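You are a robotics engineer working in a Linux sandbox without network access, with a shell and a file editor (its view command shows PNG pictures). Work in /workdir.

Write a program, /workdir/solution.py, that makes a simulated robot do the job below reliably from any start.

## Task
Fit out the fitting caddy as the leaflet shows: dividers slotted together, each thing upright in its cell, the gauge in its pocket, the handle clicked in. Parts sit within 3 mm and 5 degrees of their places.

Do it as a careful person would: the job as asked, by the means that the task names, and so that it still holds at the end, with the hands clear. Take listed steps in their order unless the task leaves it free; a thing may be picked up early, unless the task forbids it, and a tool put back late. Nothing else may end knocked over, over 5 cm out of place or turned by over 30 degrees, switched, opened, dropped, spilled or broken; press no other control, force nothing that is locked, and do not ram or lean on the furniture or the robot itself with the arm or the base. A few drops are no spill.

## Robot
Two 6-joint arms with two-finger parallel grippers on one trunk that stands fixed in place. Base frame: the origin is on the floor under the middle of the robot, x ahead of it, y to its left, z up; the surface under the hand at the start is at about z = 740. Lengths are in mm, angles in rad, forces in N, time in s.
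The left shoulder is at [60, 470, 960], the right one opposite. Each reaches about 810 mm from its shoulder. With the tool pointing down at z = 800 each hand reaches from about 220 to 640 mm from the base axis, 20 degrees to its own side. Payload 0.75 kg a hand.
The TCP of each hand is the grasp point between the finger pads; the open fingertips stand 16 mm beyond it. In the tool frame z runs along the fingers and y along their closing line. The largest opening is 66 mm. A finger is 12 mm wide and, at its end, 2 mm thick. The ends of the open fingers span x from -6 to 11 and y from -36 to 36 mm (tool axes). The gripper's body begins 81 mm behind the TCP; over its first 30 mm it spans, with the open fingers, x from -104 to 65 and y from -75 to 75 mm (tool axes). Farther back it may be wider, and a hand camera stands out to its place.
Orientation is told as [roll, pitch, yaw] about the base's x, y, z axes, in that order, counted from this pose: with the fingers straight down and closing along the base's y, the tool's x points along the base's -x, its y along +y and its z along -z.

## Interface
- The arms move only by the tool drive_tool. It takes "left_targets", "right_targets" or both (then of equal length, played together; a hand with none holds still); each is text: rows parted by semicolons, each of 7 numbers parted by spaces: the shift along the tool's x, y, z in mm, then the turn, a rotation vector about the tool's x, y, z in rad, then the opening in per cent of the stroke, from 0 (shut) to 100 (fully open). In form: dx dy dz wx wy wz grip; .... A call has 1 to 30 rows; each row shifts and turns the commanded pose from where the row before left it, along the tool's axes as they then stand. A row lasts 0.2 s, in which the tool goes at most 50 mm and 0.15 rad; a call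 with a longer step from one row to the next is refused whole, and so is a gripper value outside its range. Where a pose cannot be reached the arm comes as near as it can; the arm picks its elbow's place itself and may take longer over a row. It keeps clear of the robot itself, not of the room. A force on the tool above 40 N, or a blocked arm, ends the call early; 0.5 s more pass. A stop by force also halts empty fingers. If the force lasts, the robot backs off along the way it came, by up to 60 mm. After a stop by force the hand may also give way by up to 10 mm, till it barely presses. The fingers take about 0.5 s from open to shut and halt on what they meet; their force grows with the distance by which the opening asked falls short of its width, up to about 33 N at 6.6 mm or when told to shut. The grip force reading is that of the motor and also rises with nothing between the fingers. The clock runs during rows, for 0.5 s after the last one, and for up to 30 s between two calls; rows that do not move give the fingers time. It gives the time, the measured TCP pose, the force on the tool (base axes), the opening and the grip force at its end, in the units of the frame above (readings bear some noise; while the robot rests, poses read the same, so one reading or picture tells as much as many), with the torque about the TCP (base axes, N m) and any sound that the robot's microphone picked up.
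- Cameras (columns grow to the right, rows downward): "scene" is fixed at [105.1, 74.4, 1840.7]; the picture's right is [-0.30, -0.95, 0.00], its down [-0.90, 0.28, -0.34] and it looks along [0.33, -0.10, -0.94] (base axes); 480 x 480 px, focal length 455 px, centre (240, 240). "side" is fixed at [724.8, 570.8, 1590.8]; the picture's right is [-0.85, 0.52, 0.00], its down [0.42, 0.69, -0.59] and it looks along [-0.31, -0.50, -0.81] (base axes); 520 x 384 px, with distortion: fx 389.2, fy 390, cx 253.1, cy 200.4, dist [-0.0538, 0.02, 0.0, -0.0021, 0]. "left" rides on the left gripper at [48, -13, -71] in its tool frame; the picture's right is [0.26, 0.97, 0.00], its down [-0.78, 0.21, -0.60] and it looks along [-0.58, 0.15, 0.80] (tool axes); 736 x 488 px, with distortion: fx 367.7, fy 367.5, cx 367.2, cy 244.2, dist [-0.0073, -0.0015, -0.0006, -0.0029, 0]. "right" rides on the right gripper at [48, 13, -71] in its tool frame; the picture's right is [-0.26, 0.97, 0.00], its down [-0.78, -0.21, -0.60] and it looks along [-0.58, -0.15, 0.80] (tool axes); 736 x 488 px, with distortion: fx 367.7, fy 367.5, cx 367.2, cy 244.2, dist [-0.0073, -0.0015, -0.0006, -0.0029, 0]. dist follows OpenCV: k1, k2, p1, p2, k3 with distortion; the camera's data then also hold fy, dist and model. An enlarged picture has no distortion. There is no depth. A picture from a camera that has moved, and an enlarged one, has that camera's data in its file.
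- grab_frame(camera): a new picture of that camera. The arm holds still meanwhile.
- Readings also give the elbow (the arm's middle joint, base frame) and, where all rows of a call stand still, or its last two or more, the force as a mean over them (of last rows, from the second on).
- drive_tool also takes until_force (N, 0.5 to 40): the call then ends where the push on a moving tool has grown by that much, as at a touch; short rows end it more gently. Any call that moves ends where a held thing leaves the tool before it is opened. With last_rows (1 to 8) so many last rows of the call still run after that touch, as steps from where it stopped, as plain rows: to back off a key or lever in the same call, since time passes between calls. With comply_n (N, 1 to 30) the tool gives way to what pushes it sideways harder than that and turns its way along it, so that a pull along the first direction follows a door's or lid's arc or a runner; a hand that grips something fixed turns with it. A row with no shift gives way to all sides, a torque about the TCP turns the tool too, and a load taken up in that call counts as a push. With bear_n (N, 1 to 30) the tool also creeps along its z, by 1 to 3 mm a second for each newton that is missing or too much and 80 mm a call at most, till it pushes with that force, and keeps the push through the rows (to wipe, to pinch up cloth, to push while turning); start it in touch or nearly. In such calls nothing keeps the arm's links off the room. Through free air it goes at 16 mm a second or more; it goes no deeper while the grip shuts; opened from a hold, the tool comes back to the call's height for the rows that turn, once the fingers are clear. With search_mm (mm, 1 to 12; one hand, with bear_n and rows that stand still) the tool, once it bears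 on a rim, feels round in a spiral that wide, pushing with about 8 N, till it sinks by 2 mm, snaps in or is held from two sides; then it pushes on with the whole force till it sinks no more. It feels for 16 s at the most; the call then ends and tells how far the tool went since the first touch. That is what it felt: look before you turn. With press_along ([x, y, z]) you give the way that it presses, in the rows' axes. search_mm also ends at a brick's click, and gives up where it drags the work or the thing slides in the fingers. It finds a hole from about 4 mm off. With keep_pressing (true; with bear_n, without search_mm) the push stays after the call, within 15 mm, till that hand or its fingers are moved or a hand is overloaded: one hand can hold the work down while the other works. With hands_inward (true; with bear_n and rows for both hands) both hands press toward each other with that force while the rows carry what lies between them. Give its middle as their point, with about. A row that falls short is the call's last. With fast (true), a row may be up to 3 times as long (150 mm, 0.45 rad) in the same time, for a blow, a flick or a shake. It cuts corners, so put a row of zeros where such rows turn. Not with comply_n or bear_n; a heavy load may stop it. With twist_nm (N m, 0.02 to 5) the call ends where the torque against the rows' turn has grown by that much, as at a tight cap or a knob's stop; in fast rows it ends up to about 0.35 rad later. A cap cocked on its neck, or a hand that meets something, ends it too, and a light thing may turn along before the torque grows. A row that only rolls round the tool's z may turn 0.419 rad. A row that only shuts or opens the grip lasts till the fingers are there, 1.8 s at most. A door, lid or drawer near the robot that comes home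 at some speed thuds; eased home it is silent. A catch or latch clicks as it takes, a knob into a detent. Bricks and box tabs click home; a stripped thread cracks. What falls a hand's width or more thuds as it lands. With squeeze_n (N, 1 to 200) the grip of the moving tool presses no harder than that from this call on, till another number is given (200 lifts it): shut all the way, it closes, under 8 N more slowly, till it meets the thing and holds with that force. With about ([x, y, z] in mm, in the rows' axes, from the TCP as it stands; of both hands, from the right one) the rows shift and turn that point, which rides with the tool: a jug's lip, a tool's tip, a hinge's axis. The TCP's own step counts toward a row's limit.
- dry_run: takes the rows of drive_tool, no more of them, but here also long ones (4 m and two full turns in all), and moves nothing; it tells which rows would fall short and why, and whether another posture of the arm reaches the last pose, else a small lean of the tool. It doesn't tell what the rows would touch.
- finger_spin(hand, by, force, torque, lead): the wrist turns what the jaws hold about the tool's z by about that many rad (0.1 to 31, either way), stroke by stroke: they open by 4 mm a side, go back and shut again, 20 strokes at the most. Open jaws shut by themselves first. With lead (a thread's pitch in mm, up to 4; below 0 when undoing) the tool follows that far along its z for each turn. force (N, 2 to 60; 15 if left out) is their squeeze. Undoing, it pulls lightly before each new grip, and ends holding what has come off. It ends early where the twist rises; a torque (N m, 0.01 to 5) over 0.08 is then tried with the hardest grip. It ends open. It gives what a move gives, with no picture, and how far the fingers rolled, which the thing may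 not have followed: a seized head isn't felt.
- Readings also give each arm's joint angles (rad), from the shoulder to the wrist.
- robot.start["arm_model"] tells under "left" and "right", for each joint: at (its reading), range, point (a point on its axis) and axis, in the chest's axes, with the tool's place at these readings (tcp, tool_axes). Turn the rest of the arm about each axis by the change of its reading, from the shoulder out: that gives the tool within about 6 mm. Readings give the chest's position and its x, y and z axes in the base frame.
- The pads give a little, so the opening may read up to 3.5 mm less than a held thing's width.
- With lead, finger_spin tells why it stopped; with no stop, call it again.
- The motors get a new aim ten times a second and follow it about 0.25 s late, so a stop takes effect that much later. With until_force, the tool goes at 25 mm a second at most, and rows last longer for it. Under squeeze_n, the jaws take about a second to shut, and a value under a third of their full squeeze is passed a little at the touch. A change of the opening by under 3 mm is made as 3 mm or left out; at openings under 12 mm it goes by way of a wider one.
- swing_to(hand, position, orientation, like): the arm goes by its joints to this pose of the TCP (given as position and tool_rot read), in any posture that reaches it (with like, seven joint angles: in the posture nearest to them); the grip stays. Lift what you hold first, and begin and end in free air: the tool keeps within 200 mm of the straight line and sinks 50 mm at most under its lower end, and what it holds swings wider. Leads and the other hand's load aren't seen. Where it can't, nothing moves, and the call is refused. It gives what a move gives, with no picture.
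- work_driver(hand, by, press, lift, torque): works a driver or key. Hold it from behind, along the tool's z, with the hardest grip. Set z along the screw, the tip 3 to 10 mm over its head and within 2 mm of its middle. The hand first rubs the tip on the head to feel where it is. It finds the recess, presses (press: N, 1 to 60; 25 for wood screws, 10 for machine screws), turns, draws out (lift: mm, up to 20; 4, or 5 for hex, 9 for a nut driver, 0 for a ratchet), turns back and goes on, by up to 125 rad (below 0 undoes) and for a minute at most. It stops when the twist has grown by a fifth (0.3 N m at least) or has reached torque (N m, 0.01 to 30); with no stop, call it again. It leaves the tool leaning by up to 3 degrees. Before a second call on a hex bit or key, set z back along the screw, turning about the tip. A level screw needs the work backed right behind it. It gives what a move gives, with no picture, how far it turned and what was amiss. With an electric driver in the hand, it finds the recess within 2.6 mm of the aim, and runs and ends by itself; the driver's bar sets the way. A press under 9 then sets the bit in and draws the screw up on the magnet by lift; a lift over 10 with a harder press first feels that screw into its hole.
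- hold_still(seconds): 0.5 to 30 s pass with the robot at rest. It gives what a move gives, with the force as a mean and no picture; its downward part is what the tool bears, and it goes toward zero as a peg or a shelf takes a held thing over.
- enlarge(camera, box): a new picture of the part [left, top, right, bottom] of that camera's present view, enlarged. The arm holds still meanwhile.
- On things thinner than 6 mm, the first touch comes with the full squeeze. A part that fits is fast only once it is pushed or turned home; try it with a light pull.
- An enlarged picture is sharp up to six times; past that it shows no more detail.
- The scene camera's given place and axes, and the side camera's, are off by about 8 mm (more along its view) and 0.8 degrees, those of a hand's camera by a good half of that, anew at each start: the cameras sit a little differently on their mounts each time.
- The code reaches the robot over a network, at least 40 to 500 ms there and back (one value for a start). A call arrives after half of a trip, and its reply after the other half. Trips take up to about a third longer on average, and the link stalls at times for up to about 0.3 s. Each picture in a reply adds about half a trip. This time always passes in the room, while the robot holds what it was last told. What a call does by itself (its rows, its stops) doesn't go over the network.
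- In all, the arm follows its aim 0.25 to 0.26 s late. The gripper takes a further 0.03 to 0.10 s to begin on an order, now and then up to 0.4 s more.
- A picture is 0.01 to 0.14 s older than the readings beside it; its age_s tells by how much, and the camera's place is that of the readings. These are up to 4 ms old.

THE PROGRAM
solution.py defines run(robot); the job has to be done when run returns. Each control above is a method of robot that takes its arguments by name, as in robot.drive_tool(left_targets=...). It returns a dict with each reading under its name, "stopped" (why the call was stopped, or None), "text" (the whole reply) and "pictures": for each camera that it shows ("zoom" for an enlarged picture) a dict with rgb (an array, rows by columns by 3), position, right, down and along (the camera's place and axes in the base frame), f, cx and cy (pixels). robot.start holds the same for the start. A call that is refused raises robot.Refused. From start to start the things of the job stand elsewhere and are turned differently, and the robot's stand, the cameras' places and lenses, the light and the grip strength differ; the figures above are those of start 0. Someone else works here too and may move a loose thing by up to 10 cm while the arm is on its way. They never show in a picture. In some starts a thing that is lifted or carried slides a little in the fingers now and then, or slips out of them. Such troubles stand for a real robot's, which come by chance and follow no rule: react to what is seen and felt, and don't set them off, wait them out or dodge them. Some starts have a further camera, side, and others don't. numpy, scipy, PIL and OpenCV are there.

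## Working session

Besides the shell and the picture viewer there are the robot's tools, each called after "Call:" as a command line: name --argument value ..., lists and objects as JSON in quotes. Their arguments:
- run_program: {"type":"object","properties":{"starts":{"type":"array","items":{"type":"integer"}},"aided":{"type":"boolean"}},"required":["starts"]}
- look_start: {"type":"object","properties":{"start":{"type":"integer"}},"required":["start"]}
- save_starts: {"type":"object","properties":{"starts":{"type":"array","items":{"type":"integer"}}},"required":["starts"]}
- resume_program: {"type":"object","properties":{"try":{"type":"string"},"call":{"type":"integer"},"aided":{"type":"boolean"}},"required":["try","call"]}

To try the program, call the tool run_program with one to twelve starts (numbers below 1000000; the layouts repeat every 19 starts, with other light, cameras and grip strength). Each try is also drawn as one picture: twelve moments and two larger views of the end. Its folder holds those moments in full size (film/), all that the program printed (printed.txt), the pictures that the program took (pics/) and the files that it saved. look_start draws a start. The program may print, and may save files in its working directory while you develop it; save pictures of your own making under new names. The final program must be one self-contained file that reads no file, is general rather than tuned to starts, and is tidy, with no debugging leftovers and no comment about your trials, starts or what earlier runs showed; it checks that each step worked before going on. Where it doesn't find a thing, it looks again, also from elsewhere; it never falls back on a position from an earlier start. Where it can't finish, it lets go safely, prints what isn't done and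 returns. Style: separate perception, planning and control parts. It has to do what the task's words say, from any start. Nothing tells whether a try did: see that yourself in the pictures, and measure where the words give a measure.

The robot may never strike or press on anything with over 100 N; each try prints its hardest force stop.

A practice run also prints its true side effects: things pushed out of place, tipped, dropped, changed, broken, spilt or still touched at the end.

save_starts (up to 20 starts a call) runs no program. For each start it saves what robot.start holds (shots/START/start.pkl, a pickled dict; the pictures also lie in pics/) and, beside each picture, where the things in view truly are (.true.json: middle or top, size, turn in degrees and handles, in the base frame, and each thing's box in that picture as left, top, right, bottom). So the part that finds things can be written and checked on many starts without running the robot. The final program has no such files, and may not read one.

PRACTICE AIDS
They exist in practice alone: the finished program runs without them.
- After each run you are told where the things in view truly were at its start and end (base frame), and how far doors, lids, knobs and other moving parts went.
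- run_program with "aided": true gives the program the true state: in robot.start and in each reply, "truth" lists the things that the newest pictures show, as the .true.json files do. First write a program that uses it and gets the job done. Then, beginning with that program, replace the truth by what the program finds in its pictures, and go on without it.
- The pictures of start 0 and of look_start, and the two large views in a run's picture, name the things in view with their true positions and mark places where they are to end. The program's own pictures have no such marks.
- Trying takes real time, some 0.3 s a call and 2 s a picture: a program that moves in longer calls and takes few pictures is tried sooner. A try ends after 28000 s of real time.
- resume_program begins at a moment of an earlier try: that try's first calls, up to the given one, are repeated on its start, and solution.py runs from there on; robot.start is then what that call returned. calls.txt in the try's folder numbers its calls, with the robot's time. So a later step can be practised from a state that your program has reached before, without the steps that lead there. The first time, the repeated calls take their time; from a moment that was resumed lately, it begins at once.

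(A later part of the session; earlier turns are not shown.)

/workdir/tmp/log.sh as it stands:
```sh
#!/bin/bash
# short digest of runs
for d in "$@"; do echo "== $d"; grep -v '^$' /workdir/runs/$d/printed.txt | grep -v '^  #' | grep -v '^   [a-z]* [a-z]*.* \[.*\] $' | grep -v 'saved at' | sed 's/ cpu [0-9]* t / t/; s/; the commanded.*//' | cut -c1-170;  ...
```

Call:
run_program --starts '[38,48,49,50,51,53,54,55,65,47]'

```text
start 38: the program ran to its end; ended at 1370 s after 701 calls; force stops 0; side effects: none; picture: runs/031_start38/film.png
truly, at the start (base frame, mm): fitting caddy middle [378.0, -10.0, 758.0], turned -90.0 degrees; long divider middle [398.0, 338.0, 760.0], turned -93.0 degrees; long divider middle [523.0, 330.0, 760.0], turned -93.0 degrees; short divider middle [356.0, 340.0, 760.0], turned -93.0 degrees; short divider middle [439.0, 335.0, 760.0], turned -93.0 degrees; short divider middle [481.0, 333.0, 760.0], turned -93.0 degrees; hem gauge middle [314.0, 342.0, 762.0], turned -93.0 degrees; thread reel middle [357.0, -407.0, 767.0], turned -155.0 degrees; thread reel middle [566.0, -156.0, 767.0], turned -180.0 degrees; thread reel middle [590.0, -393.0, 767.0], turned -130.0 degrees; thread reel middle [597.0, -239.0, 767.0], turned -169.0 degrees; thread reel middle [587.0, -325.0, 767.0], turned -128.0 degrees; needle case middle [431.0, -408.0, 768.0], turned -86.0 degrees; button pot middle [450.0, -325.0, 764.0], turned -141.0 degrees; pincushion middle [344.0, -332.0, 765.0], turned 90.0 degrees; beeswax cake middle [391.0, -248.0, 762.0], turned -79.0 degrees
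truly, at the end (base frame, mm): fitting caddy middle [378.0, -10.0, 758.0], turned -90.0 degrees; long divider middle [358.0, -10.0, 760.0], turned -90.0 degrees; long divider middle [410.0, -10.0, 760.0], turned -90.0 degrees; short divider middle [384.0, 42.0, 760.0], turned 0.0 degrees; short divider middle [384.0, -11.0, 760.0], turned 0.0 degrees; short divider middle [384.0, -62.0, 760.0], turned 0.0 degrees; hem gauge middle [291.0, -11.0, 778.0], turned -90.0 degrees; thread reel middle [434.0, 69.0, 773.0], turned -35.0 degrees; thread reel middle [435.0, 17.0, 773.0], turned -179.0 degrees; thread reel middle [435.0, -35.0, 773.0], turned -99.0 degrees; thread reel middle [436.0, -87.0, 773.0], turned -23.0 degrees; thread reel middle [383.0, 68.0, 773.0], turned -139.0 degrees; thread reel middle [383.0, 16.0, 773.0], turned -98.0 degrees; needle case middle [384.0, -36.0, 775.0], turned -55.0 degrees; button pot middle [384.0, -88.0, 770.0], turned -110.0 degrees; pincushion middle [330.0, 68.0, 771.0], turned 91.0 degrees
  0.  -0. ] 
   long divider 2   0.57   46 [ 0.2  0.5  0.   0.5 -0.  -0.1] 
   short divider 1  0.44   82 [-0.5  0.4  0.3 -0.1 -0.1  0.2] 
   short divider 2  0.46   66 [ 0.4 -0.5  0.1 -0.3 -0.1  0. ] 
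   short divider 3  0.49   69 [ 0.4 -0.3 -0.  -0.2 -0.1 -0. ] 
   black reel       0.59  128 [0.1 1.3 0.  0.  0.  0. ] 
   blue reel        0.54  116 [0.7 0.4 0.  0.  0.  0. ] 
   grey reel        0.55  117 [ 0.3  0.5  0.   0.   0.  -0. ] 
   white reel       0.47  151 [ 0.7 -0.3  0.   0.   0.   0. ] 
   red reel         0.60  215 [ 0.5  0.6  0.   0.   0.  -0. ] 
   purple reel      0.53  212 [0.3 0.2 0.  0.  0.  0. ] 
   needle case      0.35   67 [ 0.2 -0.3  0.   0.   0.   0. ] 
   button pot       0.46  146 [0.2 0.2 0.  0.  0.  0. ] 
   pincushion       0.52  144 [-0.1  1.1  0.   0.   0.  -0. ] 
   yellow pot       0.50   95 [ 0.5  0.2  0.   0.   0.  -0. ] 
   chalk box        0.37   67 [-0.1  0.   0.   0.   0.  -0. ] 
   pin pot          0.51  183 [0.3 0.  0.  0.  0.  0. ] 
   gauge            0.79  111 [ 0.1  0.2 -0.1  0.   0.   0. ] 
   handle           0.66  293 [ 0.   0.3 -0.   0.5  0.1  0. ] 
  saved at call 699
  saved at call 701
{'swing_to': (2, 3), 'grab_frame': (140, 139), 'enlarge': (124, 130), 'drive_tool': (435, 1164)}
UNDONE [] calls 701 t 1370 real 1711 cpu 167

start 48: the program ran to its end; ended at 1890 s after 884 calls; force stops 0; side effects: none; picture: runs/031_start48/film.png
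truly, at the start (base frame, mm): fitting caddy middle [429.0, 59.0, 758.0], turned -91.0 degrees; long divider middle [514.0, 318.0, 760.0], turned -68.0 degrees; long divider middle [631.0, 366.0, 760.0], turned -68.0 degrees; short divider middle [475.0, 303.0, 760.0], turned -68.0 degrees; short divider middle [553.0, 334.0, 760.0], turned -68.0 degrees; short divider middle [592.0, 350.0, 760.0], turned -68.0 degrees; hem gauge middle [436.0, 287.0, 762.0], turned -68.0 degrees; thread reel middle [502.0, -472.0, 767.0], turned -63.0 degrees; thread reel middle [353.0, -302.0, 767.0], turned -52.0 degrees; thread reel middle [574.0, -311.0, 767.0], turned -140.0 degrees; thread reel middle [470.0, -145.0, 767.0], turned -90.0 degrees; thread reel middle [440.0, -208.0, 767.0], turned -23.0 degrees; thread reel middle [370.0, -371.0, 767.0], turned 45.0 degrees; needle case middle [539.0, -219.0, 768.0], turned -17.0 degrees; button pot middle [466.0, -316.0, 764.0], turned -176.0 degrees; pincushion middle [500.0, -386.0, 765.0], turned 172.0 degrees
truly, at the end (base frame, mm): fitting caddy middle [435.0, 58.0, 758.0], turned -92.0 degrees; long divider middle [414.0, 58.0, 760.0], turned -92.0 degrees; long divider middle [466.0, 56.0, 760.0], turned -92.0 degrees; short divider middle [442.0, 109.0, 760.0], turned -2.0 degrees; short divider middle [440.0, 57.0, 760.0], turned -2.0 degrees; short divider middle [438.0, 5.0, 760.0], turned -2.0 degrees; hem gauge middle [347.0, 61.0, 778.0], turned -92.0 degrees; thread reel middle [494.0, 132.0, 773.0], turned 10.0 degrees; thread reel middle [493.0, 82.0, 773.0], turned -22.0 degrees; thread reel middle [492.0, 31.0, 773.0], turned -111.0 degrees; thread reel middle [488.0, -20.0, 773.0], turned -77.0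 degrees; thread reel middle [443.0, 136.0, 773.0], turned 22.0 degrees; thread reel middle [440.0, 84.0, 773.0], turned -12.0 degrees; needle case middle [440.0, 33.0, 775.0], turned -3.0 degrees; button pot middle [438.0, -20.0, 770.0], turned -162.0 degrees; pincushion middle [390.0, 138.0, 771.0], turned -128.0 degrees
ng divider 2   0.53   52 [ 0.6  0.5 -0.3  0.3 -0.  -0.1] 
   short divider 1  0.44   75 [-0.1 -0.3  0.4  0.3  0.  -0. ] 
   short divider 2  0.49   54 [ 0.1 -0.6  0.3 -0.  -0.1  0. ] 
   short divider 3  0.45   47 [ 0.1 -0.6  0.3 -0.3  0.1 -0. ] 
   black reel       0.60  139 [ 0.7 -0.8  0.   0.   0.   0. ] 
   blue reel        0.58  131 [-0.2  0.7  0.   0.   0.   0. ] 
   grey reel        0.50  141 [1.3 0.4 0.  0.  0.  0. ] 
   white reel       0.36  147 [ 0.7  1.9  0.   0.   0.  -0. ] 
   red reel         0.56  196 [-0.8  0.9  0.   0.   0.   0. ] 
   purple reel      0.54  181 [-0.4  1.4  0.   0.   0.  -0. ] 
   needle case      0.32   64 [ 1.4  1.2  0.   0.   0.  -0. ] 
   button pot       0.42  155 [ 0.6  0.3  0.   0.   0.  -0. ] 
   pincushion       0.51  127 [-1.5 -0.6  0.   0.   0.  -0. ] 
   yellow pot       0.40   88 [ 0.4  0.3  0.   0.   0.  -0. ] 
   chalk box        0.41   60 [1.  0.3 0.  0.  0.  0.2] 
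   pin pot          0.47  150 [ 0.4 -0.3  0.   0.   0.  -0. ] 
   gauge            0.49   70 [-0.3  0.7 -0.5  0.6  0.1 -0.1] 
   handle           0.63  259 [ 0.   0.6 -0.   0.5  0.1 -0. ] 
  saved at call 882
  saved at call 884
{'swing_to': (2, 3), 'grab_frame': (172, 195), 'enlarge': (157, 198), 'drive_tool': (553, 1555)}
UNDONE [] calls 884 t 1890 real 2336 cpu 248

start 49: the program ran to its end; ended at 1846 s after 864 calls; force stops 0; side effects: none; picture: runs/031_start49/film.png
truly, at the start (base frame, mm): fitting caddy middle [415.0, 110.0, 758.0], turned -88.0 degrees; long divider middle [383.0, 387.0, 760.0], turned -93.0 degrees; long divider middle [509.0, 380.0, 760.0], turned -93.0 degrees; short divider middle [341.0, 389.0, 760.0], turned -93.0 degrees; short divider middle [425.0, 385.0, 760.0], turned -93.0 degrees; short divider middle [467.0, 383.0, 760.0], turned -93.0 degrees; hem gauge middle [299.0, 391.0, 762.0], turned -93.0 degrees; thread reel middle [392.0, -338.0, 767.0], turned -101.0 degrees; thread reel middle [279.0, -435.0, 767.0], turned -83.0 degrees; thread reel middle [377.0, -172.0, 767.0], turned 26.0 degrees; thread reel middle [472.0, -97.0, 767.0], turned -126.0 degrees; thread reel middle [266.0, 41.0, 767.0], turned 127.0 degrees; thread reel middle [312.0, -314.0, 767.0], turned 28.0 degrees; needle case middle [259.0, -75.0, 768.0], turned -65.0 degrees; button pot middle [592.0, -308.0, 764.0], turned -66.0 degrees; pincushion middle [476.0, -426.0, 765.0], turned -91.0 degrees
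truly, at the end (base frame, mm): fitting caddy middle [416.0, 110.0, 758.0], turned -88.0 degrees; long divider middle [396.0, 109.0, 760.0], turned -88.0 degrees; long divider middle [447.0, 111.0, 760.0], turned -88.0 degrees; short divider middle [420.0, 162.0, 760.0], turned 2.0 degrees; short divider middle [421.0, 110.0, 760.0], turned 2.0 degrees; short divider middle [423.0, 58.0, 760.0], turned 2.0 degrees; hem gauge middle [328.0, 107.0, 778.0], turned -88.0 degrees; thread reel middle [470.0, 190.0, 773.0], turned -54.0 degrees; thread reel middle [470.0, 138.0, 773.0], turned -7.0 degrees; thread reel middle [474.0, 86.0, 773.0], turned -76.0 degrees; thread reel middle [475.0, 34.0, 773.0], turned -139.0 degrees; thread reel middle [419.0, 188.0, 773.0], turned 145.0 degrees; thread reel middle [419.0, 135.0, 773.0], turned 90.0 degrees; needle case middle [422.0, 84.0, 775.0], turned -17.0 degrees; button pot middle [423.0, 32.0, 770.0], turned -34.0 degrees; pincushion middle [367.0, 186.0, 771.0], turned -29.0 degrees
   0.40   63 [-0.1  0.6 -0.4 -0.   0.1 -0.1] 
   short divider 1  0.45   72 [ 0.1  0.1  0.2  0.3 -0.  -0. ] 
   short divider 2  0.53   54 [ 0.1 -0.5  0.2 -0.2 -0.1  0.1] 
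   short divider 3  0.43   44 [-0.1 -0.   0.2  0.   0.1  0.1] 
   black reel       0.61  158 [-0.7 -0.1  0.   0.   0.  -0. ] 
   blue reel        0.57  151 [-1.6 -0.6  0.   0.   0.  -0. ] 
   grey reel        0.47  160 [ 0.6 -0.4  0.   0.   0.  -0. ] 
   white reel       0.33  168 [-0.9  0.4  0.   0.   0.  -0. ] 
   red reel         0.56  152 [ 0.1  0.   0.   0.   0.  -0. ] 
   purple reel      0.51  139 [-0.  -1.3  0.   0.   0.  -0. ] 
   needle case      0.34   54 [-0.1 -0.1  0.   0.   0.  -0. ] 
   button pot       0.38  134 [-0.7  0.1  0.   0.   0.  -0. ] 
   pincushion       0.43  116 [-0.2  0.4  0.   0.   0.   0. ] 
   yellow pot       0.38   85 [-0.   0.8  0.   0.   0.   0. ] 
   chalk box        0.37   61 [-0.9 -0.5  0.   0.   0.   0.8] 
   pin pot          0.39  142 [-0.1 -0.4  0.   0.   0.   0. ] 
   gauge            0.40   66 [-0.   0.4 -0.7  0.5  0.2  0.3] 
   handle           0.59  231 [-0.2  0.3  0.2  0.5  0.2 -0. ] 
  saved at call 862
  saved at call 864
{'swing_to': (2, 3), 'grab_frame': (168, 174), 'enlarge': (148, 164), 'drive_tool': (546, 1511)}
UNDONE [] calls 864 t 1846 real 2204 cpu 224

start 50: the program ran to its end; ended at 1526 s after 827 calls; force stops 0; side effects: none; picture: runs/031_start50/film.png
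truly, at the start (base frame, mm): fitting caddy middle [415.0, 77.0, 758.0], turned -86.0 degrees; long divider middle [496.0, 363.0, 760.0], turned -70.0 degrees; long divider middle [615.0, 406.0, 760.0], turned -70.0 degrees; short divider middle [457.0, 349.0, 760.0], turned -70.0 degrees; short divider middle [536.0, 377.0, 760.0], turned -70.0 degrees; short divider middle [575.0, 392.0, 760.0], turned -70.0 degrees; hem gauge middle [417.0, 335.0, 762.0], turned -70.0 degrees; thread reel middle [531.0, -408.0, 767.0], turned 8.0 degrees; thread reel middle [475.0, -250.0, 767.0], turned 102.0 degrees; thread reel middle [382.0, -430.0, 767.0], turned -110.0 degrees; thread reel middle [637.0, -166.0, 767.0], turned -119.0 degrees; thread reel middle [314.0, -175.0, 767.0], turned 3.0 degrees; thread reel middle [615.0, -454.0, 767.0], turned -167.0 degrees; needle case middle [322.0, -463.0, 768.0], turned -75.0 degrees; button pot middle [506.0, -102.0, 764.0], turned -89.0 degrees; pincushion middle [555.0, -241.0, 765.0], turned 59.0 degrees
truly, at the end (base frame, mm): fitting caddy middle [417.0, 75.0, 758.0], turned -86.0 degrees; long divider middle [396.0, 73.0, 760.0], turned -86.0 degrees; long divider middle [448.0, 77.0, 760.0], turned -86.0 degrees; short divider middle [419.0, 127.0, 760.0], turned 4.0 degrees; short divider middle [422.0, 75.0, 760.0], turned 4.0 degrees; short divider middle [426.0, 23.0, 760.0], turned 4.0 degrees; hem gauge middle [330.0, 69.0, 778.0], turned -86.0 degrees; thread reel middle [470.0, 155.0, 773.0], turned 89.0 degrees; thread reel middle [473.0, 104.0, 773.0], turned 137.0 degrees; thread reel middle [475.0, 53.0, 773.0], turned 30.0 degrees; thread reel middle [478.0, 1.0, 773.0], turned -99.0 degrees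; thread reel middle [418.0, 153.0, 773.0], turned 127.0 degrees; thread reel middle [421.0, 101.0, 773.0], turned -148.0 degrees; needle case middle [424.0, 49.0, 775.0], turned 35.0 degrees; button pot middle [428.0, -3.0, 770.0], turned -85.0 degrees; pincushion middle [365.0, 149.0, 771.0], turned -163.0 degrees

   long divider 2   0.53   52 [-0.2 -0.   0.3 -0.1  0.4  0.1] 
   short divider 1  0.47   85 [-0.1  0.6  0.9  0.3 -0.2 -0.1] 
   short divider 2  0.45   74 [ 0.2 -0.2  0.7 -0.2 -0.2 -0.1] 
   short divider 3  0.43   72 [-0.2 -0.3  0.5 -0.5  0.2 -0.2] 
   black reel       0.57  124 [ 1.3  0.   0.   0.   0.  -0. ] 
   blue reel        0.61  112 [0.6 0.3 0.  0.  0.  0. ] 
   grey reel        0.57  112 [ 0.1  0.8  0.   0.   0.  -0. ] 
   white reel       0.40  151 [0.1 0.6 0.  0.  0.  0. ] 
   red reel         0.59  225 [ 1.  -0.4  0.   0.   0.   0. ] 
   purple reel      0.55  216 [ 0.1 -0.3  0.   0.   0.   0. ] 
   needle case      0.31   72 [-0.1 -0.9  0.   0.   0.   0. ] 
   button pot       0.47  160 [ 0.1 -0.9  0.   0.   0.   0. ] 
   pincushion       0.49  147 [-0.1 -0.1  0.   0.   0.   0. ] 
   yellow pot       0.50   97 [-0.1  0.4  0.   0.   0.  -0. ] 
   chalk box        0.33   74 [1.8 0.1 0.  0.  0.  0.5] 
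   pin pot          0.48  197 [ 0.1  0.1  0.   0.   0.  -0. ] 
   gauge            0.70  145 [-0.1  0.1  1.1  0.3 -0.1 -0.1] 
   handle           0.65  300 [-0.   0.5 -0.   0.5  0.1 -0.1] 
  saved at call 825
  saved at call 827
{'swing_to': (2, 3), 'grab_frame': (161, 132), 'enlarge': (141, 116), 'drive_tool': (523, 1278)}
UNDONE [] calls 827 t 1526 real 1855 cpu 202

start 51: the program ran to its end; ended at 1432 s after 778 calls; force stops 0; side effects: none; picture: runs/031_start51/film.png
truly, at the start (base frame, mm): fitting caddy middle [443.0, 19.0, 758.0], turned -92.0 degrees; long divider middle [467.0, 307.0, 760.0], turned -100.0 degrees; long divider middle [591.0, 286.0, 760.0], turned -100.0 degrees; short divider middle [425.0, 314.0, 760.0], turned -100.0 degrees; short divider middle [508.0, 300.0, 760.0], turned -100.0 degrees; short divider middle [549.0, 293.0, 760.0], turned -100.0 degrees; hem gauge middle [384.0, 321.0, 762.0], turned -100.0 degrees; thread reel middle [558.0, -344.0, 767.0], turned -86.0 degrees; thread reel middle [379.0, -436.0, 767.0], turned 55.0 degrees; thread reel middle [320.0, -287.0, 767.0], turned -124.0 degrees; thread reel middle [482.0, -468.0, 767.0], turned -75.0 degrees; thread reel middle [475.0, -405.0, 767.0], turned 52.0 degrees; thread reel middle [546.0, -446.0, 767.0], turned -89.0 degrees; needle case middle [397.0, -251.0, 768.0], turned -14.0 degrees; button pot middle [549.0, -204.0, 764.0], turned -129.0 degrees; pincushion middle [324.0, -199.0, 765.0], turned -127.0 degrees
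truly, at the end (base frame, mm): fitting caddy middle [443.0, 19.0, 758.0], turned -92.0 degrees; long divider middle [422.0, 20.0, 760.0], turned -92.0 degrees; long divider middle [474.0, 18.0, 760.0], turned -92.0 degrees; short divider middle [450.0, 71.0, 760.0], turned -2.0 degrees; short divider middle [448.0, 19.0, 760.0], turned -2.0 degrees; short divider middle [446.0, -34.0, 760.0], turned -2.0 degrees; hem gauge middle [355.0, 23.0, 778.0], turned -92.0 degrees; thread reel middle [502.0, 95.0, 773.0], turned -16.0 degrees; thread reel middle [500.0, 43.0, 773.0], turned -7.0 degrees; thread reel middle [500.0, -9.0, 773.0], turned -171.0 degrees; thread reel middle [497.0, -61.0, 773.0], turned -60.0 degrees; thread reel middle [450.0, 97.0, 773.0], turned 21.0 degrees; thread reel middle [449.0, 45.0, 773.0], turned -60.0 degrees; needle case middle [448.0, -7.0, 775.0], turned -1.0 degrees; button pot middle [445.0, -59.0, 770.0], turned -115.0 degrees; pincushion middle [401.0, 99.0, 771.0], turned 156.0 degrees

   long divider 2   0.41   49 [-0.4  1.5 -0.4  2.5  0.1  0.2] 
   short divider 1  0.45   73 [-0.1  0.7  0.6  0.2 -0.1 -0. ] 
   short divider 2  0.47   49 [-0.4  0.1  0.5 -0.  -0.1 -0.2] 
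   short divider 3  0.48   50 [ 0.4 -0.8  0.6 -0.4 -0.1  0. ] 
   black reel       0.57  135 [-0.5 -0.   0.   0.   0.  -0. ] 
   blue reel        0.61  128 [ 0.3  0.6  0.   0.   0.  -0. ] 
   grey reel        0.54  143 [ 0.8 -0.8  0.   0.   0.  -0. ] 
   white reel       0.36  152 [ 0.  -0.3  0.   0.   0.   0. ] 
   red reel         0.59  195 [0.5 0.8 0.  0.  0.  0. ] 
   purple reel      0.54  186 [ 0.6 -0.1  0.   0.   0.  -0. ] 
   needle case      0.33   63 [0.3 0.6 0.  0.  0.  0. ] 
   button pot       0.42  150 [-0.5 -0.5  0.   0.   0.   0. ] 
   pincushion       0.47  127 [ 1.6 -0.5  0.   0.   0.  -0. ] 
   yellow pot       0.42   87 [0.5 1.2 0.  0.  0.  0. ] 
   chalk box        0.46   61 [-1.2  0.1  0.   0.   0.   0.7] 
   pin pot          0.47  184 [ 0.4 -1.   0.   0.   0.   0. ] 
   gauge            0.56   97 [-0.9  0.2 -0.3 -0.3  0.2  0. ] 
   handle           0.59  257 [-0.  -0.7  0.1 -0.6 -0.  -0.2] 
  saved at call 776
  saved at call 778
{'swing_to': (3, 4), 'grab_frame': (151, 125), 'enlarge': (147, 123), 'drive_tool': (477, 1176)}
UNDONE [] calls 778 t 1432 real 1752 cpu 208

start 53: the program ran to its end; ended at 1875 s after 1052 calls; force stops 0; side effects: none; picture: runs/031_start53/film.png
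truly, at the start (base frame, mm): fitting caddy middle [453.0, 103.0, 758.0], turned -97.0 degrees; long divider middle [585.0, 449.0, 760.0], turned -100.0 degrees; long divider middle [710.0, 428.0, 760.0], turned -100.0 degrees; short divider middle [544.0, 456.0, 760.0], turned -100.0 degrees; short divider middle [627.0, 442.0, 760.0], turned -100.0 degrees; short divider middle [668.0, 435.0, 760.0], turned -100.0 degrees; hem gauge middle [503.0, 463.0, 762.0], turned -100.0 degrees; thread reel middle [328.0, -274.0, 767.0], turned 6.0 degrees; thread reel middle [305.0, -372.0, 767.0], turned -30.0 degrees; thread reel middle [442.0, -264.0, 767.0], turned 136.0 degrees; thread reel middle [525.0, -110.0, 767.0], turned 82.0 degrees; thread reel middle [590.0, -116.0, 767.0], turned 50.0 degrees; thread reel middle [586.0, -187.0, 767.0], turned 2.0 degrees; needle case middle [497.0, -336.0, 768.0], turned -71.0 degrees; button pot middle [609.0, -256.0, 764.0], turned -139.0 degrees; pincushion middle [621.0, -323.0, 765.0], turned -98.0 degrees
truly, at the end (base frame, mm): fitting caddy middle [455.0, 102.0, 758.0], turned -97.0 degrees; long divider middle [435.0, 104.0, 760.0], turned 83.0 degrees; long divider middle [486.0, 98.0, 760.0], turned 83.0 degrees; short divider middle [466.0, 152.0, 760.0], turned 173.0 degrees; short divider middle [460.0, 101.0, 760.0], turned 174.0 degrees; short divider middle [454.0, 49.0, 760.0], turned 173.0 degrees; hem gauge middle [368.0, 112.0, 778.0], turned 83.0 degrees; thread reel middle [520.0, 173.0, 773.0], turned 30.0 degrees; thread reel middle [514.0, 121.0, 773.0], turned 8.0 degrees; thread reel middle [508.0, 69.0, 773.0], turned 179.0 degrees; thread reel middle [503.0, 19.0, 773.0], turned 58.0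 degrees; thread reel middle [470.0, 178.0, 773.0], turned 88.0 degrees; thread reel middle [463.0, 127.0, 773.0], turned 46.0 degrees; needle case middle [458.0, 76.0, 775.0], turned -122.0 degrees; button pot middle [451.0, 23.0, 770.0], turned -115.0 degrees; pincushion middle [418.0, 183.0, 771.0], turned -46.0 degrees
.  -0. ] 
   long divider 2   0.48   42 [-0.1  0.4 -0.4  0.2  0.1 -0.1] 
   short divider 1  0.41   97 [ 0.6 -0.4  0.2  0.1  0.1 -0.1] 
   short divider 2  0.52   55 [ 0.4 -0.2  0.1  0.1 -0.   0.1] 
   short divider 3  0.50   55 [ 0.3 -0.6  0.2 -0.2 -0.  -0. ] 
   black reel       0.61  159 [-0.3  0.2  0.   0.   0.   0. ] 
   blue reel        0.60  135 [-0.4 -0.6  0.   0.   0.   0. ] 
   grey reel        0.51  138 [ 0.9 -0.6  0.   0.   0.   0. ] 
   white reel       0.37  155 [1.3 0.1 0.  0.  0.  0. ] 
   red reel         0.60  198 [ 1.4  0.7  0.   0.   0.  -0. ] 
   purple reel      0.56  186 [0.5 0.3 0.  0.  0.  0. ] 
   needle case      0.31   70 [1.  0.1 0.  0.  0.  0. ] 
   button pot       0.41  186 [-0.2 -0.7  0.   0.   0.  -0. ] 
   pincushion       0.45  130 [1.3 0.  0.  0.  0.  0. ] 
   yellow pot       0.44   99 [1.2 0.5 0.  0.  0.  0. ] 
   chalk box        0.42   64 [ 0.4  0.2  0.   0.   0.  -0.2] 
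   pin pot          0.51  162 [-0.1 -1.1  0.   0.   0.   0. ] 
   gauge            0.58   85 [-0.2  0.5 -0.4 -1.1 -0.2 -0. ] 
   handle           0.66  268 [ 0.2  0.4 -0.2  0.3 -0.1 -0. ] 
  saved at call 1050
  saved at call 1052
{'swing_to': (3, 3), 'grab_frame': (208, 157), 'enlarge': (178, 134), 'drive_tool': (663, 1535)}
UNDONE [] calls 1052 t 1875 real 2246 cpu 276

start 54: the program ran to its end; ended at 1751 s after 904 calls; force stops 0; side effects: none; picture: runs/031_start54/film.png
truly, at the start (base frame, mm): fitting caddy middle [419.0, 97.0, 758.0], turned 90.0 degrees; long divider middle [464.0, 392.0, 760.0], turned -81.0 degrees; long divider middle [588.0, 413.0, 760.0], turned -81.0 degrees; short divider middle [422.0, 386.0, 760.0], turned -81.0 degrees; short divider middle [505.0, 399.0, 760.0], turned -81.0 degrees; short divider middle [547.0, 406.0, 760.0], turned -81.0 degrees; hem gauge middle [381.0, 379.0, 762.0], turned -81.0 degrees; thread reel middle [545.0, -404.0, 767.0], turned 15.0 degrees; thread reel middle [412.0, -372.0, 767.0], turned -165.0 degrees; thread reel middle [592.0, -237.0, 767.0], turned 76.0 degrees; thread reel middle [333.0, -85.0, 767.0], turned 98.0 degrees; thread reel middle [431.0, -285.0, 767.0], turned -25.0 degrees; thread reel middle [613.0, -319.0, 767.0], turned -34.0 degrees; needle case middle [496.0, -154.0, 768.0], turned 24.0 degrees; button pot middle [464.0, -88.0, 764.0], turned -104.0 degrees; pincushion middle [313.0, -284.0, 765.0], turned 73.0 degrees
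truly, at the end (base frame, mm): fitting caddy middle [420.0, 97.0, 758.0], turned 90.0 degrees; long divider middle [440.0, 97.0, 760.0], turned -90.0 degrees; long divider middle [388.0, 96.0, 760.0], turned -90.0 degrees; short divider middle [414.0, 44.0, 760.0], turned 0.0 degrees; short divider middle [414.0, 96.0, 760.0], turned 0.0 degrees; short divider middle [414.0, 149.0, 760.0], turned 0.0 degrees; hem gauge middle [508.0, 96.0, 778.0], turned -90.0 degrees; thread reel middle [363.0, 20.0, 773.0], turned 60.0 degrees; thread reel middle [363.0, 70.0, 773.0], turned -65.0 degrees; thread reel middle [363.0, 123.0, 773.0], turned 105.0 degrees; thread reel middle [362.0, 173.0, 773.0], turned 129.0 degrees; thread reel middle [415.0, 19.0, 773.0], turned -9.0 degrees; thread reel middle [415.0, 70.0, 773.0], turned -4.0 degrees; needle case middle [415.0, 121.0, 775.0], turned 70.0 degrees; button pot middle [415.0, 174.0, 770.0], turned -88.0 degrees; pincushion middle [466.0, 18.0, 771.0], turned 104.0 degrees

   long divider 2   0.54  112 [-0.3  0.1  0.   1.1  0.2  0.1] 
   short divider 1  0.50   55 [-0.5 -0.6  0.4 -0.  -0.  -0. ] 
   short divider 2  0.45   62 [-0.4 -0.3  0.4  0.3 -0.   0.1] 
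   short divider 3  0.43   67 [-0.3  0.2  0.3  0.2 -0.   0.1] 
   black reel       0.61  223 [ 1.   0.6  0.   0.   0.  -0. ] 
   blue reel        0.54  217 [-0.6 -0.9  0.   0.   0.  -0. ] 
   grey reel        0.46  219 [ 0.7  0.1  0.   0.   0.  -0. ] 
   white reel       0.41  216 [ 0.4 -1.2  0.   0.   0.  -0. ] 
   red reel         0.55  195 [ 0.5 -0.5  0.   0.   0.  -0. ] 
   purple reel      0.55  185 [ 0.3 -0.4  0.   0.   0.   0. ] 
   needle case      0.37   64 [ 0.6 -0.7  0.   0.   0.  -0. ] 
   button pot       0.42  150 [0.7 0.2 0.  0.  0.  0. ] 
   pincushion       0.54   68 [ 0.1 -0.2  0.   0.   0.  -0. ] 
   yellow pot       0.58   55 [0.8 0.3 0.  0.  0.  0. ] 
   chalk box        0.54   34 [0.2 0.4 0.  0.  0.  0.8] 
   pin pot          0.46  111 [ 0.4  0.1  0.   0.   0.  -0. ] 
   gauge            0.72   84 [ 0.   0.6 -1.   0.5 -0.3  0. ] 
   handle           0.63  250 [-0.   0.6 -0.2  0.4 -0.  -0. ] 
  saved at call 902
  saved at call 904
{'swing_to': (2, 3), 'grab_frame': (177, 154), 'enlarge': (162, 153), 'drive_tool': (563, 1359)}
UNDONE [] calls 904 t 1751 real 2080 cpu 263

start 55: the program ran to its end; ended at 1383 s after 774 calls; force stops 0; side effects: none; picture: runs/031_start55/film.png
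truly, at the start (base frame, mm): fitting caddy middle [376.0, 72.0, 758.0], turned -101.0 degrees; long divider middle [475.0, 372.0, 760.0], turned -66.0 degrees; long divider middle [590.0, 423.0, 760.0], turned -66.0 degrees; short divider middle [437.0, 354.0, 760.0], turned -66.0 degrees; short divider middle [513.0, 389.0, 760.0], turned -66.0 degrees; short divider middle [552.0, 406.0, 760.0], turned -66.0 degrees; hem gauge middle [398.0, 337.0, 762.0], turned -66.0 degrees; thread reel middle [459.0, -500.0, 767.0], turned -178.0 degrees; thread reel middle [360.0, -323.0, 767.0], turned -87.0 degrees; thread reel middle [514.0, -228.0, 767.0], turned -93.0 degrees; thread reel middle [489.0, -135.0, 767.0], turned -32.0 degrees; thread reel middle [427.0, -269.0, 767.0], turned 117.0 degrees; thread reel middle [507.0, -309.0, 767.0], turned 72.0 degrees; needle case middle [547.0, -415.0, 768.0], turned -73.0 degrees; button pot middle [430.0, -351.0, 764.0], turned 111.0 degrees; pincushion middle [316.0, -457.0, 765.0], turned 12.0 degrees
truly, at the end (base frame, mm): fitting caddy middle [377.0, 72.0, 758.0], turned -101.0 degrees; long divider middle [357.0, 76.0, 760.0], turned -101.0 degrees; long divider middle [408.0, 66.0, 760.0], turned -100.0 degrees; short divider middle [392.0, 122.0, 760.0], turned -11.0 degrees; short divider middle [382.0, 71.0, 760.0], turned -11.0 degrees; short divider middle [373.0, 20.0, 760.0], turned -11.0 degrees; hem gauge middle [291.0, 87.0, 778.0], turned -101.0 degrees; thread reel middle [448.0, 139.0, 773.0], turned -92.0 degrees; thread reel middle [437.0, 88.0, 773.0], turned 20.0 degrees; thread reel middle [427.0, 36.0, 773.0], turned -89.0 degrees; thread reel middle [419.0, -14.0, 773.0], turned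 -44.0 degrees; thread reel middle [397.0, 149.0, 773.0], turned -104.0 degrees; thread reel middle [387.0, 97.0, 773.0], turned 76.0 degrees; needle case middle [377.0, 46.0, 775.0], turned -40.0 degrees; button pot middle [367.0, -5.0, 770.0], turned 131.0 degrees; pincushion middle [346.0, 156.0, 771.0], turned 91.0 degrees
 0.1] 
   long divider 2   0.53   31 [ 0.2  0.6 -0.7  0.4 -0.1  0.1] 
   short divider 1  0.39   91 [-0.1  0.5  0.3  0.5 -0.   0. ] 
   short divider 2  0.46   53 [-0.5  0.2  0.5  0.  -0.2  0. ] 
   short divider 3  0.45   49 [ 0.3 -0.2  0.2 -0.5  0.   0.1] 
   black reel       0.59  160 [-0.6  0.8  0.   0.   0.   0. ] 
   blue reel        0.63  137 [0.2 0.7 0.  0.  0.  0. ] 
   grey reel        0.49  133 [-0.4  0.7  0.   0.   0.  -0. ] 
   white reel       0.34  153 [ 0.5  0.8  0.   0.   0.  -0. ] 
   red reel         0.59  181 [ 1.7 -0.2  0.   0.   0.   0. ] 
   purple reel      0.55  171 [0.5 0.6 0.  0.  0.  0. ] 
   needle case      0.34   62 [-0.5  1.3  0.   0.   0.   0. ] 
   button pot       0.41  167 [-0.7  0.4  0.   0.   0.   0. ] 
   pincushion       0.47  121 [0.8 0.1 0.  0.  0.  0. ] 
   yellow pot       0.39   88 [0.  1.1 0.  0.  0.  0. ] 
   chalk box        0.43   62 [-1.3 -0.2  0.   0.   0.  -0.1] 
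   pin pot          0.47  193 [-1.   0.9  0.   0.   0.  -0. ] 
   gauge            0.51  116 [ 0.9 -0.2  0.3 -1.  -0.1 -0. ] 
   handle           0.56  237 [ 0.3  0.6 -0.3  0.4  0.   0.1] 
  saved at call 772
  saved at call 774
{'swing_to': (2, 3), 'grab_frame': (152, 138), 'enlarge': (134, 112), 'drive_tool': (486, 1224)}
UNDONE [] calls 774 t 1383 real 1778 cpu 179

start 65: the program ran to its end; ended at 1386 s after 734 calls; force stops 0; side effects: none; picture: runs/031_start65/film.png
truly, at the start (base frame, mm): fitting caddy middle [444.0, -15.0, 758.0], turned -91.0 degrees; long divider middle [398.0, 247.0, 760.0], turned -69.0 degrees; long divider middle [516.0, 292.0, 760.0], turned -69.0 degrees; short divider middle [359.0, 232.0, 760.0], turned -69.0 degrees; short divider middle [437.0, 262.0, 760.0], turned -69.0 degrees; short divider middle [477.0, 277.0, 760.0], turned -69.0 degrees; hem gauge middle [320.0, 217.0, 762.0], turned -69.0 degrees; thread reel middle [433.0, -417.0, 767.0], turned -46.0 degrees; thread reel middle [469.0, -302.0, 767.0], turned -161.0 degrees; thread reel middle [620.0, -556.0, 767.0], turned -93.0 degrees; thread reel middle [593.0, -458.0, 767.0], turned 97.0 degrees; thread reel middle [337.0, -216.0, 767.0], turned -83.0 degrees; thread reel middle [442.0, -209.0, 767.0], turned -179.0 degrees; needle case middle [634.0, -220.0, 768.0], turned -38.0 degrees; button pot middle [670.0, -468.0, 764.0], turned 108.0 degrees; pincushion middle [564.0, -384.0, 765.0], turned -76.0 degrees
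truly, at the end (base frame, mm): fitting caddy middle [444.0, -16.0, 758.0], turned -91.0 degrees; long divider middle [424.0, -16.0, 760.0], turned -91.0 degrees; long divider middle [475.0, -16.0, 760.0], turned -91.0 degrees; short divider middle [450.0, 36.0, 760.0], turned -1.0 degrees; short divider middle [449.0, -16.0, 760.0], turned -1.0 degrees; short divider middle [449.0, -68.0, 760.0], turned -1.0 degrees; hem gauge middle [357.0, -16.0, 778.0], turned -91.0 degrees; thread reel middle [502.0, 62.0, 773.0], turned -105.0 degrees; thread reel middle [501.0, 9.0, 773.0], turned -175.0 degrees; thread reel middle [501.0, -43.0, 773.0], turned -34.0 degrees; thread reel middle [500.0, -94.0, 773.0], turned 142.0 degrees; thread reel middle [451.0, 63.0, 773.0], turned -129.0 degrees; thread reel middle [449.0, 11.0, 773.0], turned -165.0 degrees; needle case middle [449.0, -43.0, 775.0], turned -23.0 degrees; button pot middle [448.0, -95.0, 770.0], turned 151.0 degrees; pincushion middle [399.0, 64.0, 771.0], turned -46.0 degrees
 0. ] 
   long divider 2   0.61   44 [ 0.3  0.6 -0.5  0.5 -0.2 -0.1] 
   short divider 1  0.47   83 [-0.   0.3  0.5  0.2 -0.  -0. ] 
   short divider 2  0.46   72 [ 0.1 -0.5  0.4 -0.1 -0.1 -0. ] 
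   short divider 3  0.45   82 [ 0.1 -0.2  0.2 -0.3  0.  -0.2] 
   black reel       0.63  130 [0.6 0.5 0.  0.  0.  0. ] 
   blue reel        0.56  110 [-0.3 -0.2  0.   0.   0.   0. ] 
   grey reel        0.52  118 [-0.5 -0.9  0.   0.   0.  -0. ] 
   white reel       0.41  152 [0.3 0.7 0.  0.  0.  0. ] 
   red reel         0.62  231 [ 1.  -0.2  0.   0.   0.   0. ] 
   purple reel      0.56  222 [ 0.4  1.2  0.   0.   0.  -0. ] 
   needle case      0.34   73 [-0.2 -0.8  0.   0.   0.   0. ] 
   button pot       0.50  163 [-1.  -0.6  0.   0.   0.  -0. ] 
   pincushion       0.54  150 [ 1.5  0.7  0.   0.   0.  -0. ] 
   yellow pot       0.52   98 [ 0.  1.  0.  0.  0. -0.] 
   chalk box        0.51   73 [-0.1 -0.1  0.   0.   0.   0.2] 
   pin pot          0.55  201 [-0.  -0.1  0.   0.   0.  -0. ] 
   gauge            0.72  156 [0.9 0.1 0.3 0.2 0.1 0. ] 
   handle           0.70  307 [ 0.  -0.1  0.  -0.4 -0.   0. ] 
  saved at call 732
  saved at call 734
{'swing_to': (2, 3), 'grab_frame': (144, 123), 'enlarge': (135, 129), 'drive_tool': (453, 1148)}
UNDONE [] calls 734 t 1386 real 1741 cpu 204

start 47: the program ran to its end; ended at 2195 s after 973 calls; force stops 0; side effects: none; picture: runs/031_start47/film.png
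truly, at the start (base frame, mm): fitting caddy middle [417.0, 117.0, 758.0], turned -91.0 degrees; long divider middle [434.0, 404.0, 760.0], turned -80.0 degrees; long divider middle [558.0, 426.0, 760.0], turned -80.0 degrees; short divider middle [393.0, 397.0, 760.0], turned -80.0 degrees; short divider middle [475.0, 412.0, 760.0], turned -80.0 degrees; short divider middle [517.0, 419.0, 760.0], turned -80.0 degrees; hem gauge middle [351.0, 390.0, 762.0], turned -80.0 degrees; thread reel middle [442.0, -236.0, 767.0], turned 150.0 degrees; thread reel middle [286.0, -289.0, 767.0], turned 59.0 degrees; thread reel middle [464.0, -317.0, 767.0], turned -176.0 degrees; thread reel middle [390.0, -417.0, 767.0], turned -134.0 degrees; thread reel middle [513.0, -223.0, 767.0], turned -86.0 degrees; thread reel middle [583.0, -354.0, 767.0], turned -4.0 degrees; needle case middle [439.0, -143.0, 768.0], turned -100.0 degrees; button pot middle [598.0, -88.0, 764.0], turned -100.0 degrees; pincushion middle [600.0, -271.0, 765.0], turned -176.0 degrees
truly, at the end (base frame, mm): fitting caddy middle [418.0, 117.0, 758.0], turned -91.0 degrees; long divider middle [397.0, 117.0, 760.0], turned -91.0 degrees; long divider middle [449.0, 116.0, 760.0], turned -91.0 degrees; short divider middle [424.0, 168.0, 760.0], turned -1.0 degrees; short divider middle [423.0, 116.0, 760.0], turned -1.0 degrees; short divider middle [422.0, 65.0, 760.0], turned -1.0 degrees; hem gauge middle [330.0, 118.0, 778.0], turned -91.0 degrees; thread reel middle [475.0, 194.0, 773.0], turned 164.0 degrees; thread reel middle [475.0, 142.0, 773.0], turned 58.0 degrees; thread reel middle [474.0, 90.0, 773.0], turned -162.0 degrees; thread reel middle [473.0, 39.0, 773.0], turned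 180.0 degrees; thread reel middle [423.0, 195.0, 773.0], turned -40.0 degrees; thread reel middle [424.0, 142.0, 773.0], turned 26.0 degrees; needle case middle [421.0, 91.0, 775.0], turned -97.0 degrees; button pot middle [422.0, 39.0, 770.0], turned -86.0 degrees; pincushion middle [372.0, 196.0, 771.0], turned -132.0 degrees
  3.7 -0.1 -0.1] NOT IN PLACE
   short divider 1  0.35   81 [-0.2  0.1  0.1  0.8  0.   0.1] 
   short divider 2  0.41   61 [ 0.4 -0.1  0.1  0.7 -0.1  0. ] 
   short divider 3  0.40   48 [ 0.3 -0.2  0.1  0.2 -0.1 -0.1] 
   black reel       0.54  149 [-0.5 -0.5  0.   0.   0.   0. ] 
   blue reel        0.57  156 [-0.3  0.4  0.   0.   0.   0. ] 
   grey reel        0.56  151 [ 0.1 -0.2  0.   0.   0.   0. ] 
   white reel       0.33  171 [ 0.5  0.8  0.   0.   0.  -0. ] 
   red reel         0.50  149 [-0.8 -0.6  0.   0.   0.   0. ] 
   purple reel      0.44  138 [ 0.6 -0.5  0.   0.   0.   0. ] 
   needle case      0.24   58 [-0.5  0.3  0.   0.   0.   0. ] 
   button pot       0.36  147 [ 0.  -0.2  0.   0.   0.  -0. ] 
   pincushion       0.33  120 [-0.4  0.2  0.   0.   0.  -0. ] 
   yellow pot       0.31   89 [ 0.4 -0.7  0.   0.   0.  -0. ] 
   chalk box        0.30   71 [-0.2  0.6  0.   0.   0.  -0.1] 
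   pin pot          0.44  188 [ 0.2 -1.4  0.   0.   0.  -0. ] 
   gauge            0.35   79 [ 0.2  0.3 -0.8  0.  -0.   0. ] 
   handle           0.53  212 [-0.1 -0.2 -0.2  0.4 -0.   0.1] 
  saved at call 971
  saved at call 973
{'swing_to': (2, 3), 'grab_frame': (194, 187), 'enlarge': (169, 178), 'drive_tool': (608, 1585)}
UNDONE ['long divider 2'] calls 973 t 2195 real 2614 cpu 525
```

```bash
cd /workdir; cp solution.py tmp/solution_031.py; cp -r lib tmp/lib_031; ls runs/031_start47; for s in 38 48 49 50 51 53 54 55 65 47; do tmp/log.sh 031_start$s | grep -v 'direct cost\|press \|^{\|INSPECT' ; done
```

```text
calls.txt
dbg
film
film.png
looks.pkl
pics
printed.txt
rec.pkl
solution.py
state_113.pkl
state_148.pkl
state_15.pkl
state_182.pkl
state_226.pkl
state_257.pkl
state_297.pkl
state_327.pkl
state_360.pkl
state_392.pkl
state_42.pkl
state_425.pkl
state_458.pkl
state_489.pkl
state_522.pkl
state_553.pkl
state_589.pkl
state_634.pkl
state_667.pkl
state_697.pkl
state_737.pkl
state_768.pkl
state_79.pkl
state_801.pkl
state_849.pkl
state_881.pkl
state_888.pkl
state_920.pkl
state_952.pkl
state_965.pkl
state_971.pkl
state_973.pkl
== 031_start38
UNDONE [] calls 701 t 1370 real 1711 cpu 167
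== 031_start48
black reel right HANDOVER cost 4.5 lean 0 [ 0.  0. 41.] t445
blue reel right HANDOVER cost 4.7 lean 0 [ 0.  0. 41.] t580
red reel right HANDOVER cost 4.4 lean 0 [ 0.  0. 41.] t832
Trying again: the purple reel is not where it should be.
REVIEW c482
   found purple reel None [ 307. -315.  740.] x [ 1. -0.  0.] z [0. 0. 1.] tilt 0 moved ?
pincushion right HANDOVER cost 7.7 lean 0 [ 0.  0. 29.] t1233
UNDONE [] calls 884 t 1890 real 2336 cpu 248
== 031_start49
black reel right HANDOVER cost 3.7 lean 0 [ 0.  0. 41.] t482
blue reel right HANDOVER cost 3.7 lean 0 [ 0.  0. 41.] t607
purple reel right HANDOVER cost 3.6 lean 0 [ 0.  0. 41.] t948
pincushion right HANDOVER cost 6.2 lean 0 [ 0.  0. 29.] t1215
UNDONE [] calls 864 t 1846 real 2204 cpu 224
== 031_start50
black reel right HANDOVER cost 4.4 lean 0 [ 0.  0. 41.] t331
blue reel right HANDOVER cost 4.7 lean 0 [ 0.  0. 41.] t448
pincushion right HANDOVER cost 8.0 lean 0 [ 0.  0. 29.] t988
UNDONE [] calls 827 t 1526 real 1855 cpu 202
== 031_start51
black reel right HANDOVER cost 5.6 lean 0 [ 0.  0. 41.] t407
Trying again: the black reel is not where it should be.
REVIEW c233
   found black reel None [ 616. -406.  740.] x [ 1. -0.  0.] z [0. 0. 1.] tilt 0 moved ?
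black reel right HANDOVER cost 5.6 lean 0 [ 0.  0. 41.] t434
   STOP 760 stopped in row 3 (left hand): the held thing left the tool
Trying again: the left arm was stopped: stopped in row 3 (left hand): the held thing left the tool
REVIEW c761
UNDONE [] calls 778 t 1432 real 1752 cpu 208
== 031_start53
SLIDE RACK -90.0
black reel right HANDOVER cost 3.9 lean 0 [ 0.  0. 41.] t432
blue reel right HANDOVER cost 3.9 lean 0 [ 0.  0. 41.] t536
grey reel right HANDOVER cost 3.9 lean 0 [ 0.  0. 41.] t653
   STOP 475 stopped in row 10 (right hand): the held thing left the tool
Trying again: the right arm was stopped: stopped in row 10 (right hand): the held thing left the tool
REVIEW c478
   found white reel None [ 527. -107.  740.] x [1. 0. 0.] z [0. 0. 1.] tilt 0 moved ?
red reel right HANDOVER cost 4.8 lean 21 [ 2.  0. 41.] t890
purple reel right HANDOVER cost 4.1 lean 12 [ 1.  0. 41.] t1006
pincushion right HANDOVER cost 6.4 lean 12 [ 1.  0. 29.] t1249
yellow pot right HANDOVER cost 5.1 lean 0 [ 0.  0. 33.] t1368
SLIDE RACK 88.71154493136028
UNDONE [] calls 1052 t 1875 real 2246 cpu 276
== 031_start54
needle case right HANDOVER cost 4.4 lean 0 [ 0.  0. 40.] t699
Trying again: the needle case is not where it should be.
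REVIEW c398
   found needle case None [ 554. -189.  740.] x [1. 0. 0.] z [0. 0. 1.] tilt 0 moved ?
needle case right HANDOVER cost 4.7 lean 12 [ 1.  0. 40.] t726
button pot right HANDOVER cost 5.1 lean 0 [ 0.  0. 36.] t891
pincushion right HANDOVER cost 7.5 lean 0 [ 0.  0. 29.] t1009
yellow pot right HANDOVER cost 7.1 lean 21 [ 1.  0. 33.] t1142
chalk box right HANDOVER cost 6.1 lean 0 [ 0.  0. 36.] t1271
pin pot right HANDOVER cost 5.5 lean 0 [ 0.  0. 34.] t1400
UNDONE [] calls 904 t 1751 real 2080 cpu 263
== 031_start55
black reel right HANDOVER cost 3.9 lean 0 [ 0.  0. 41.] t358
pincushion right HANDOVER cost 6.2 lean 0 [ 0.  0. 29.] t865
UNDONE [] calls 774 t 1383 real 1778 cpu 179
== 031_start65
Trying again: the chalk box is not where it should be.
REVIEW c549
   found chalk box None [ 292. -551.  740.] x [0.51 0.86 0.  ] z [0. 0. 1.] tilt 0 moved ?
UNDONE [] calls 734 t 1386 real 1741 cpu 204
== 031_start47
SEEK chalk box
REVIEW c15
   missing chalk box
black reel right HANDOVER cost 3.8 lean 0 [ 0.  0. 41.] t653
blue reel right HANDOVER cost 3.7 lean 0 [ 0.  0. 41.] t793
grey reel right HANDOVER cost 3.7 lean 0 [ 0.  0. 41.] t913
red reel right HANDOVER cost 3.8 lean 0 [ 0.  0. 41.] t1114
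purple reel right HANDOVER cost 3.6 lean 0 [ 0.  0. 41.] t1239
pincushion right HANDOVER cost 6.4 lean 12 [ 1.  0. 29.] t1543
yellow pot right HANDOVER cost 5.4 lean 12 [ 1.  0. 33.] t1692
   long divider 2   0.36   89 [-0.1  2.4 -0.6  3.7 -0.1 -0.1] NOT IN PLACE
UNDONE ['long divider 2'] calls 973 t 2195 real 2614 cpu 525
```

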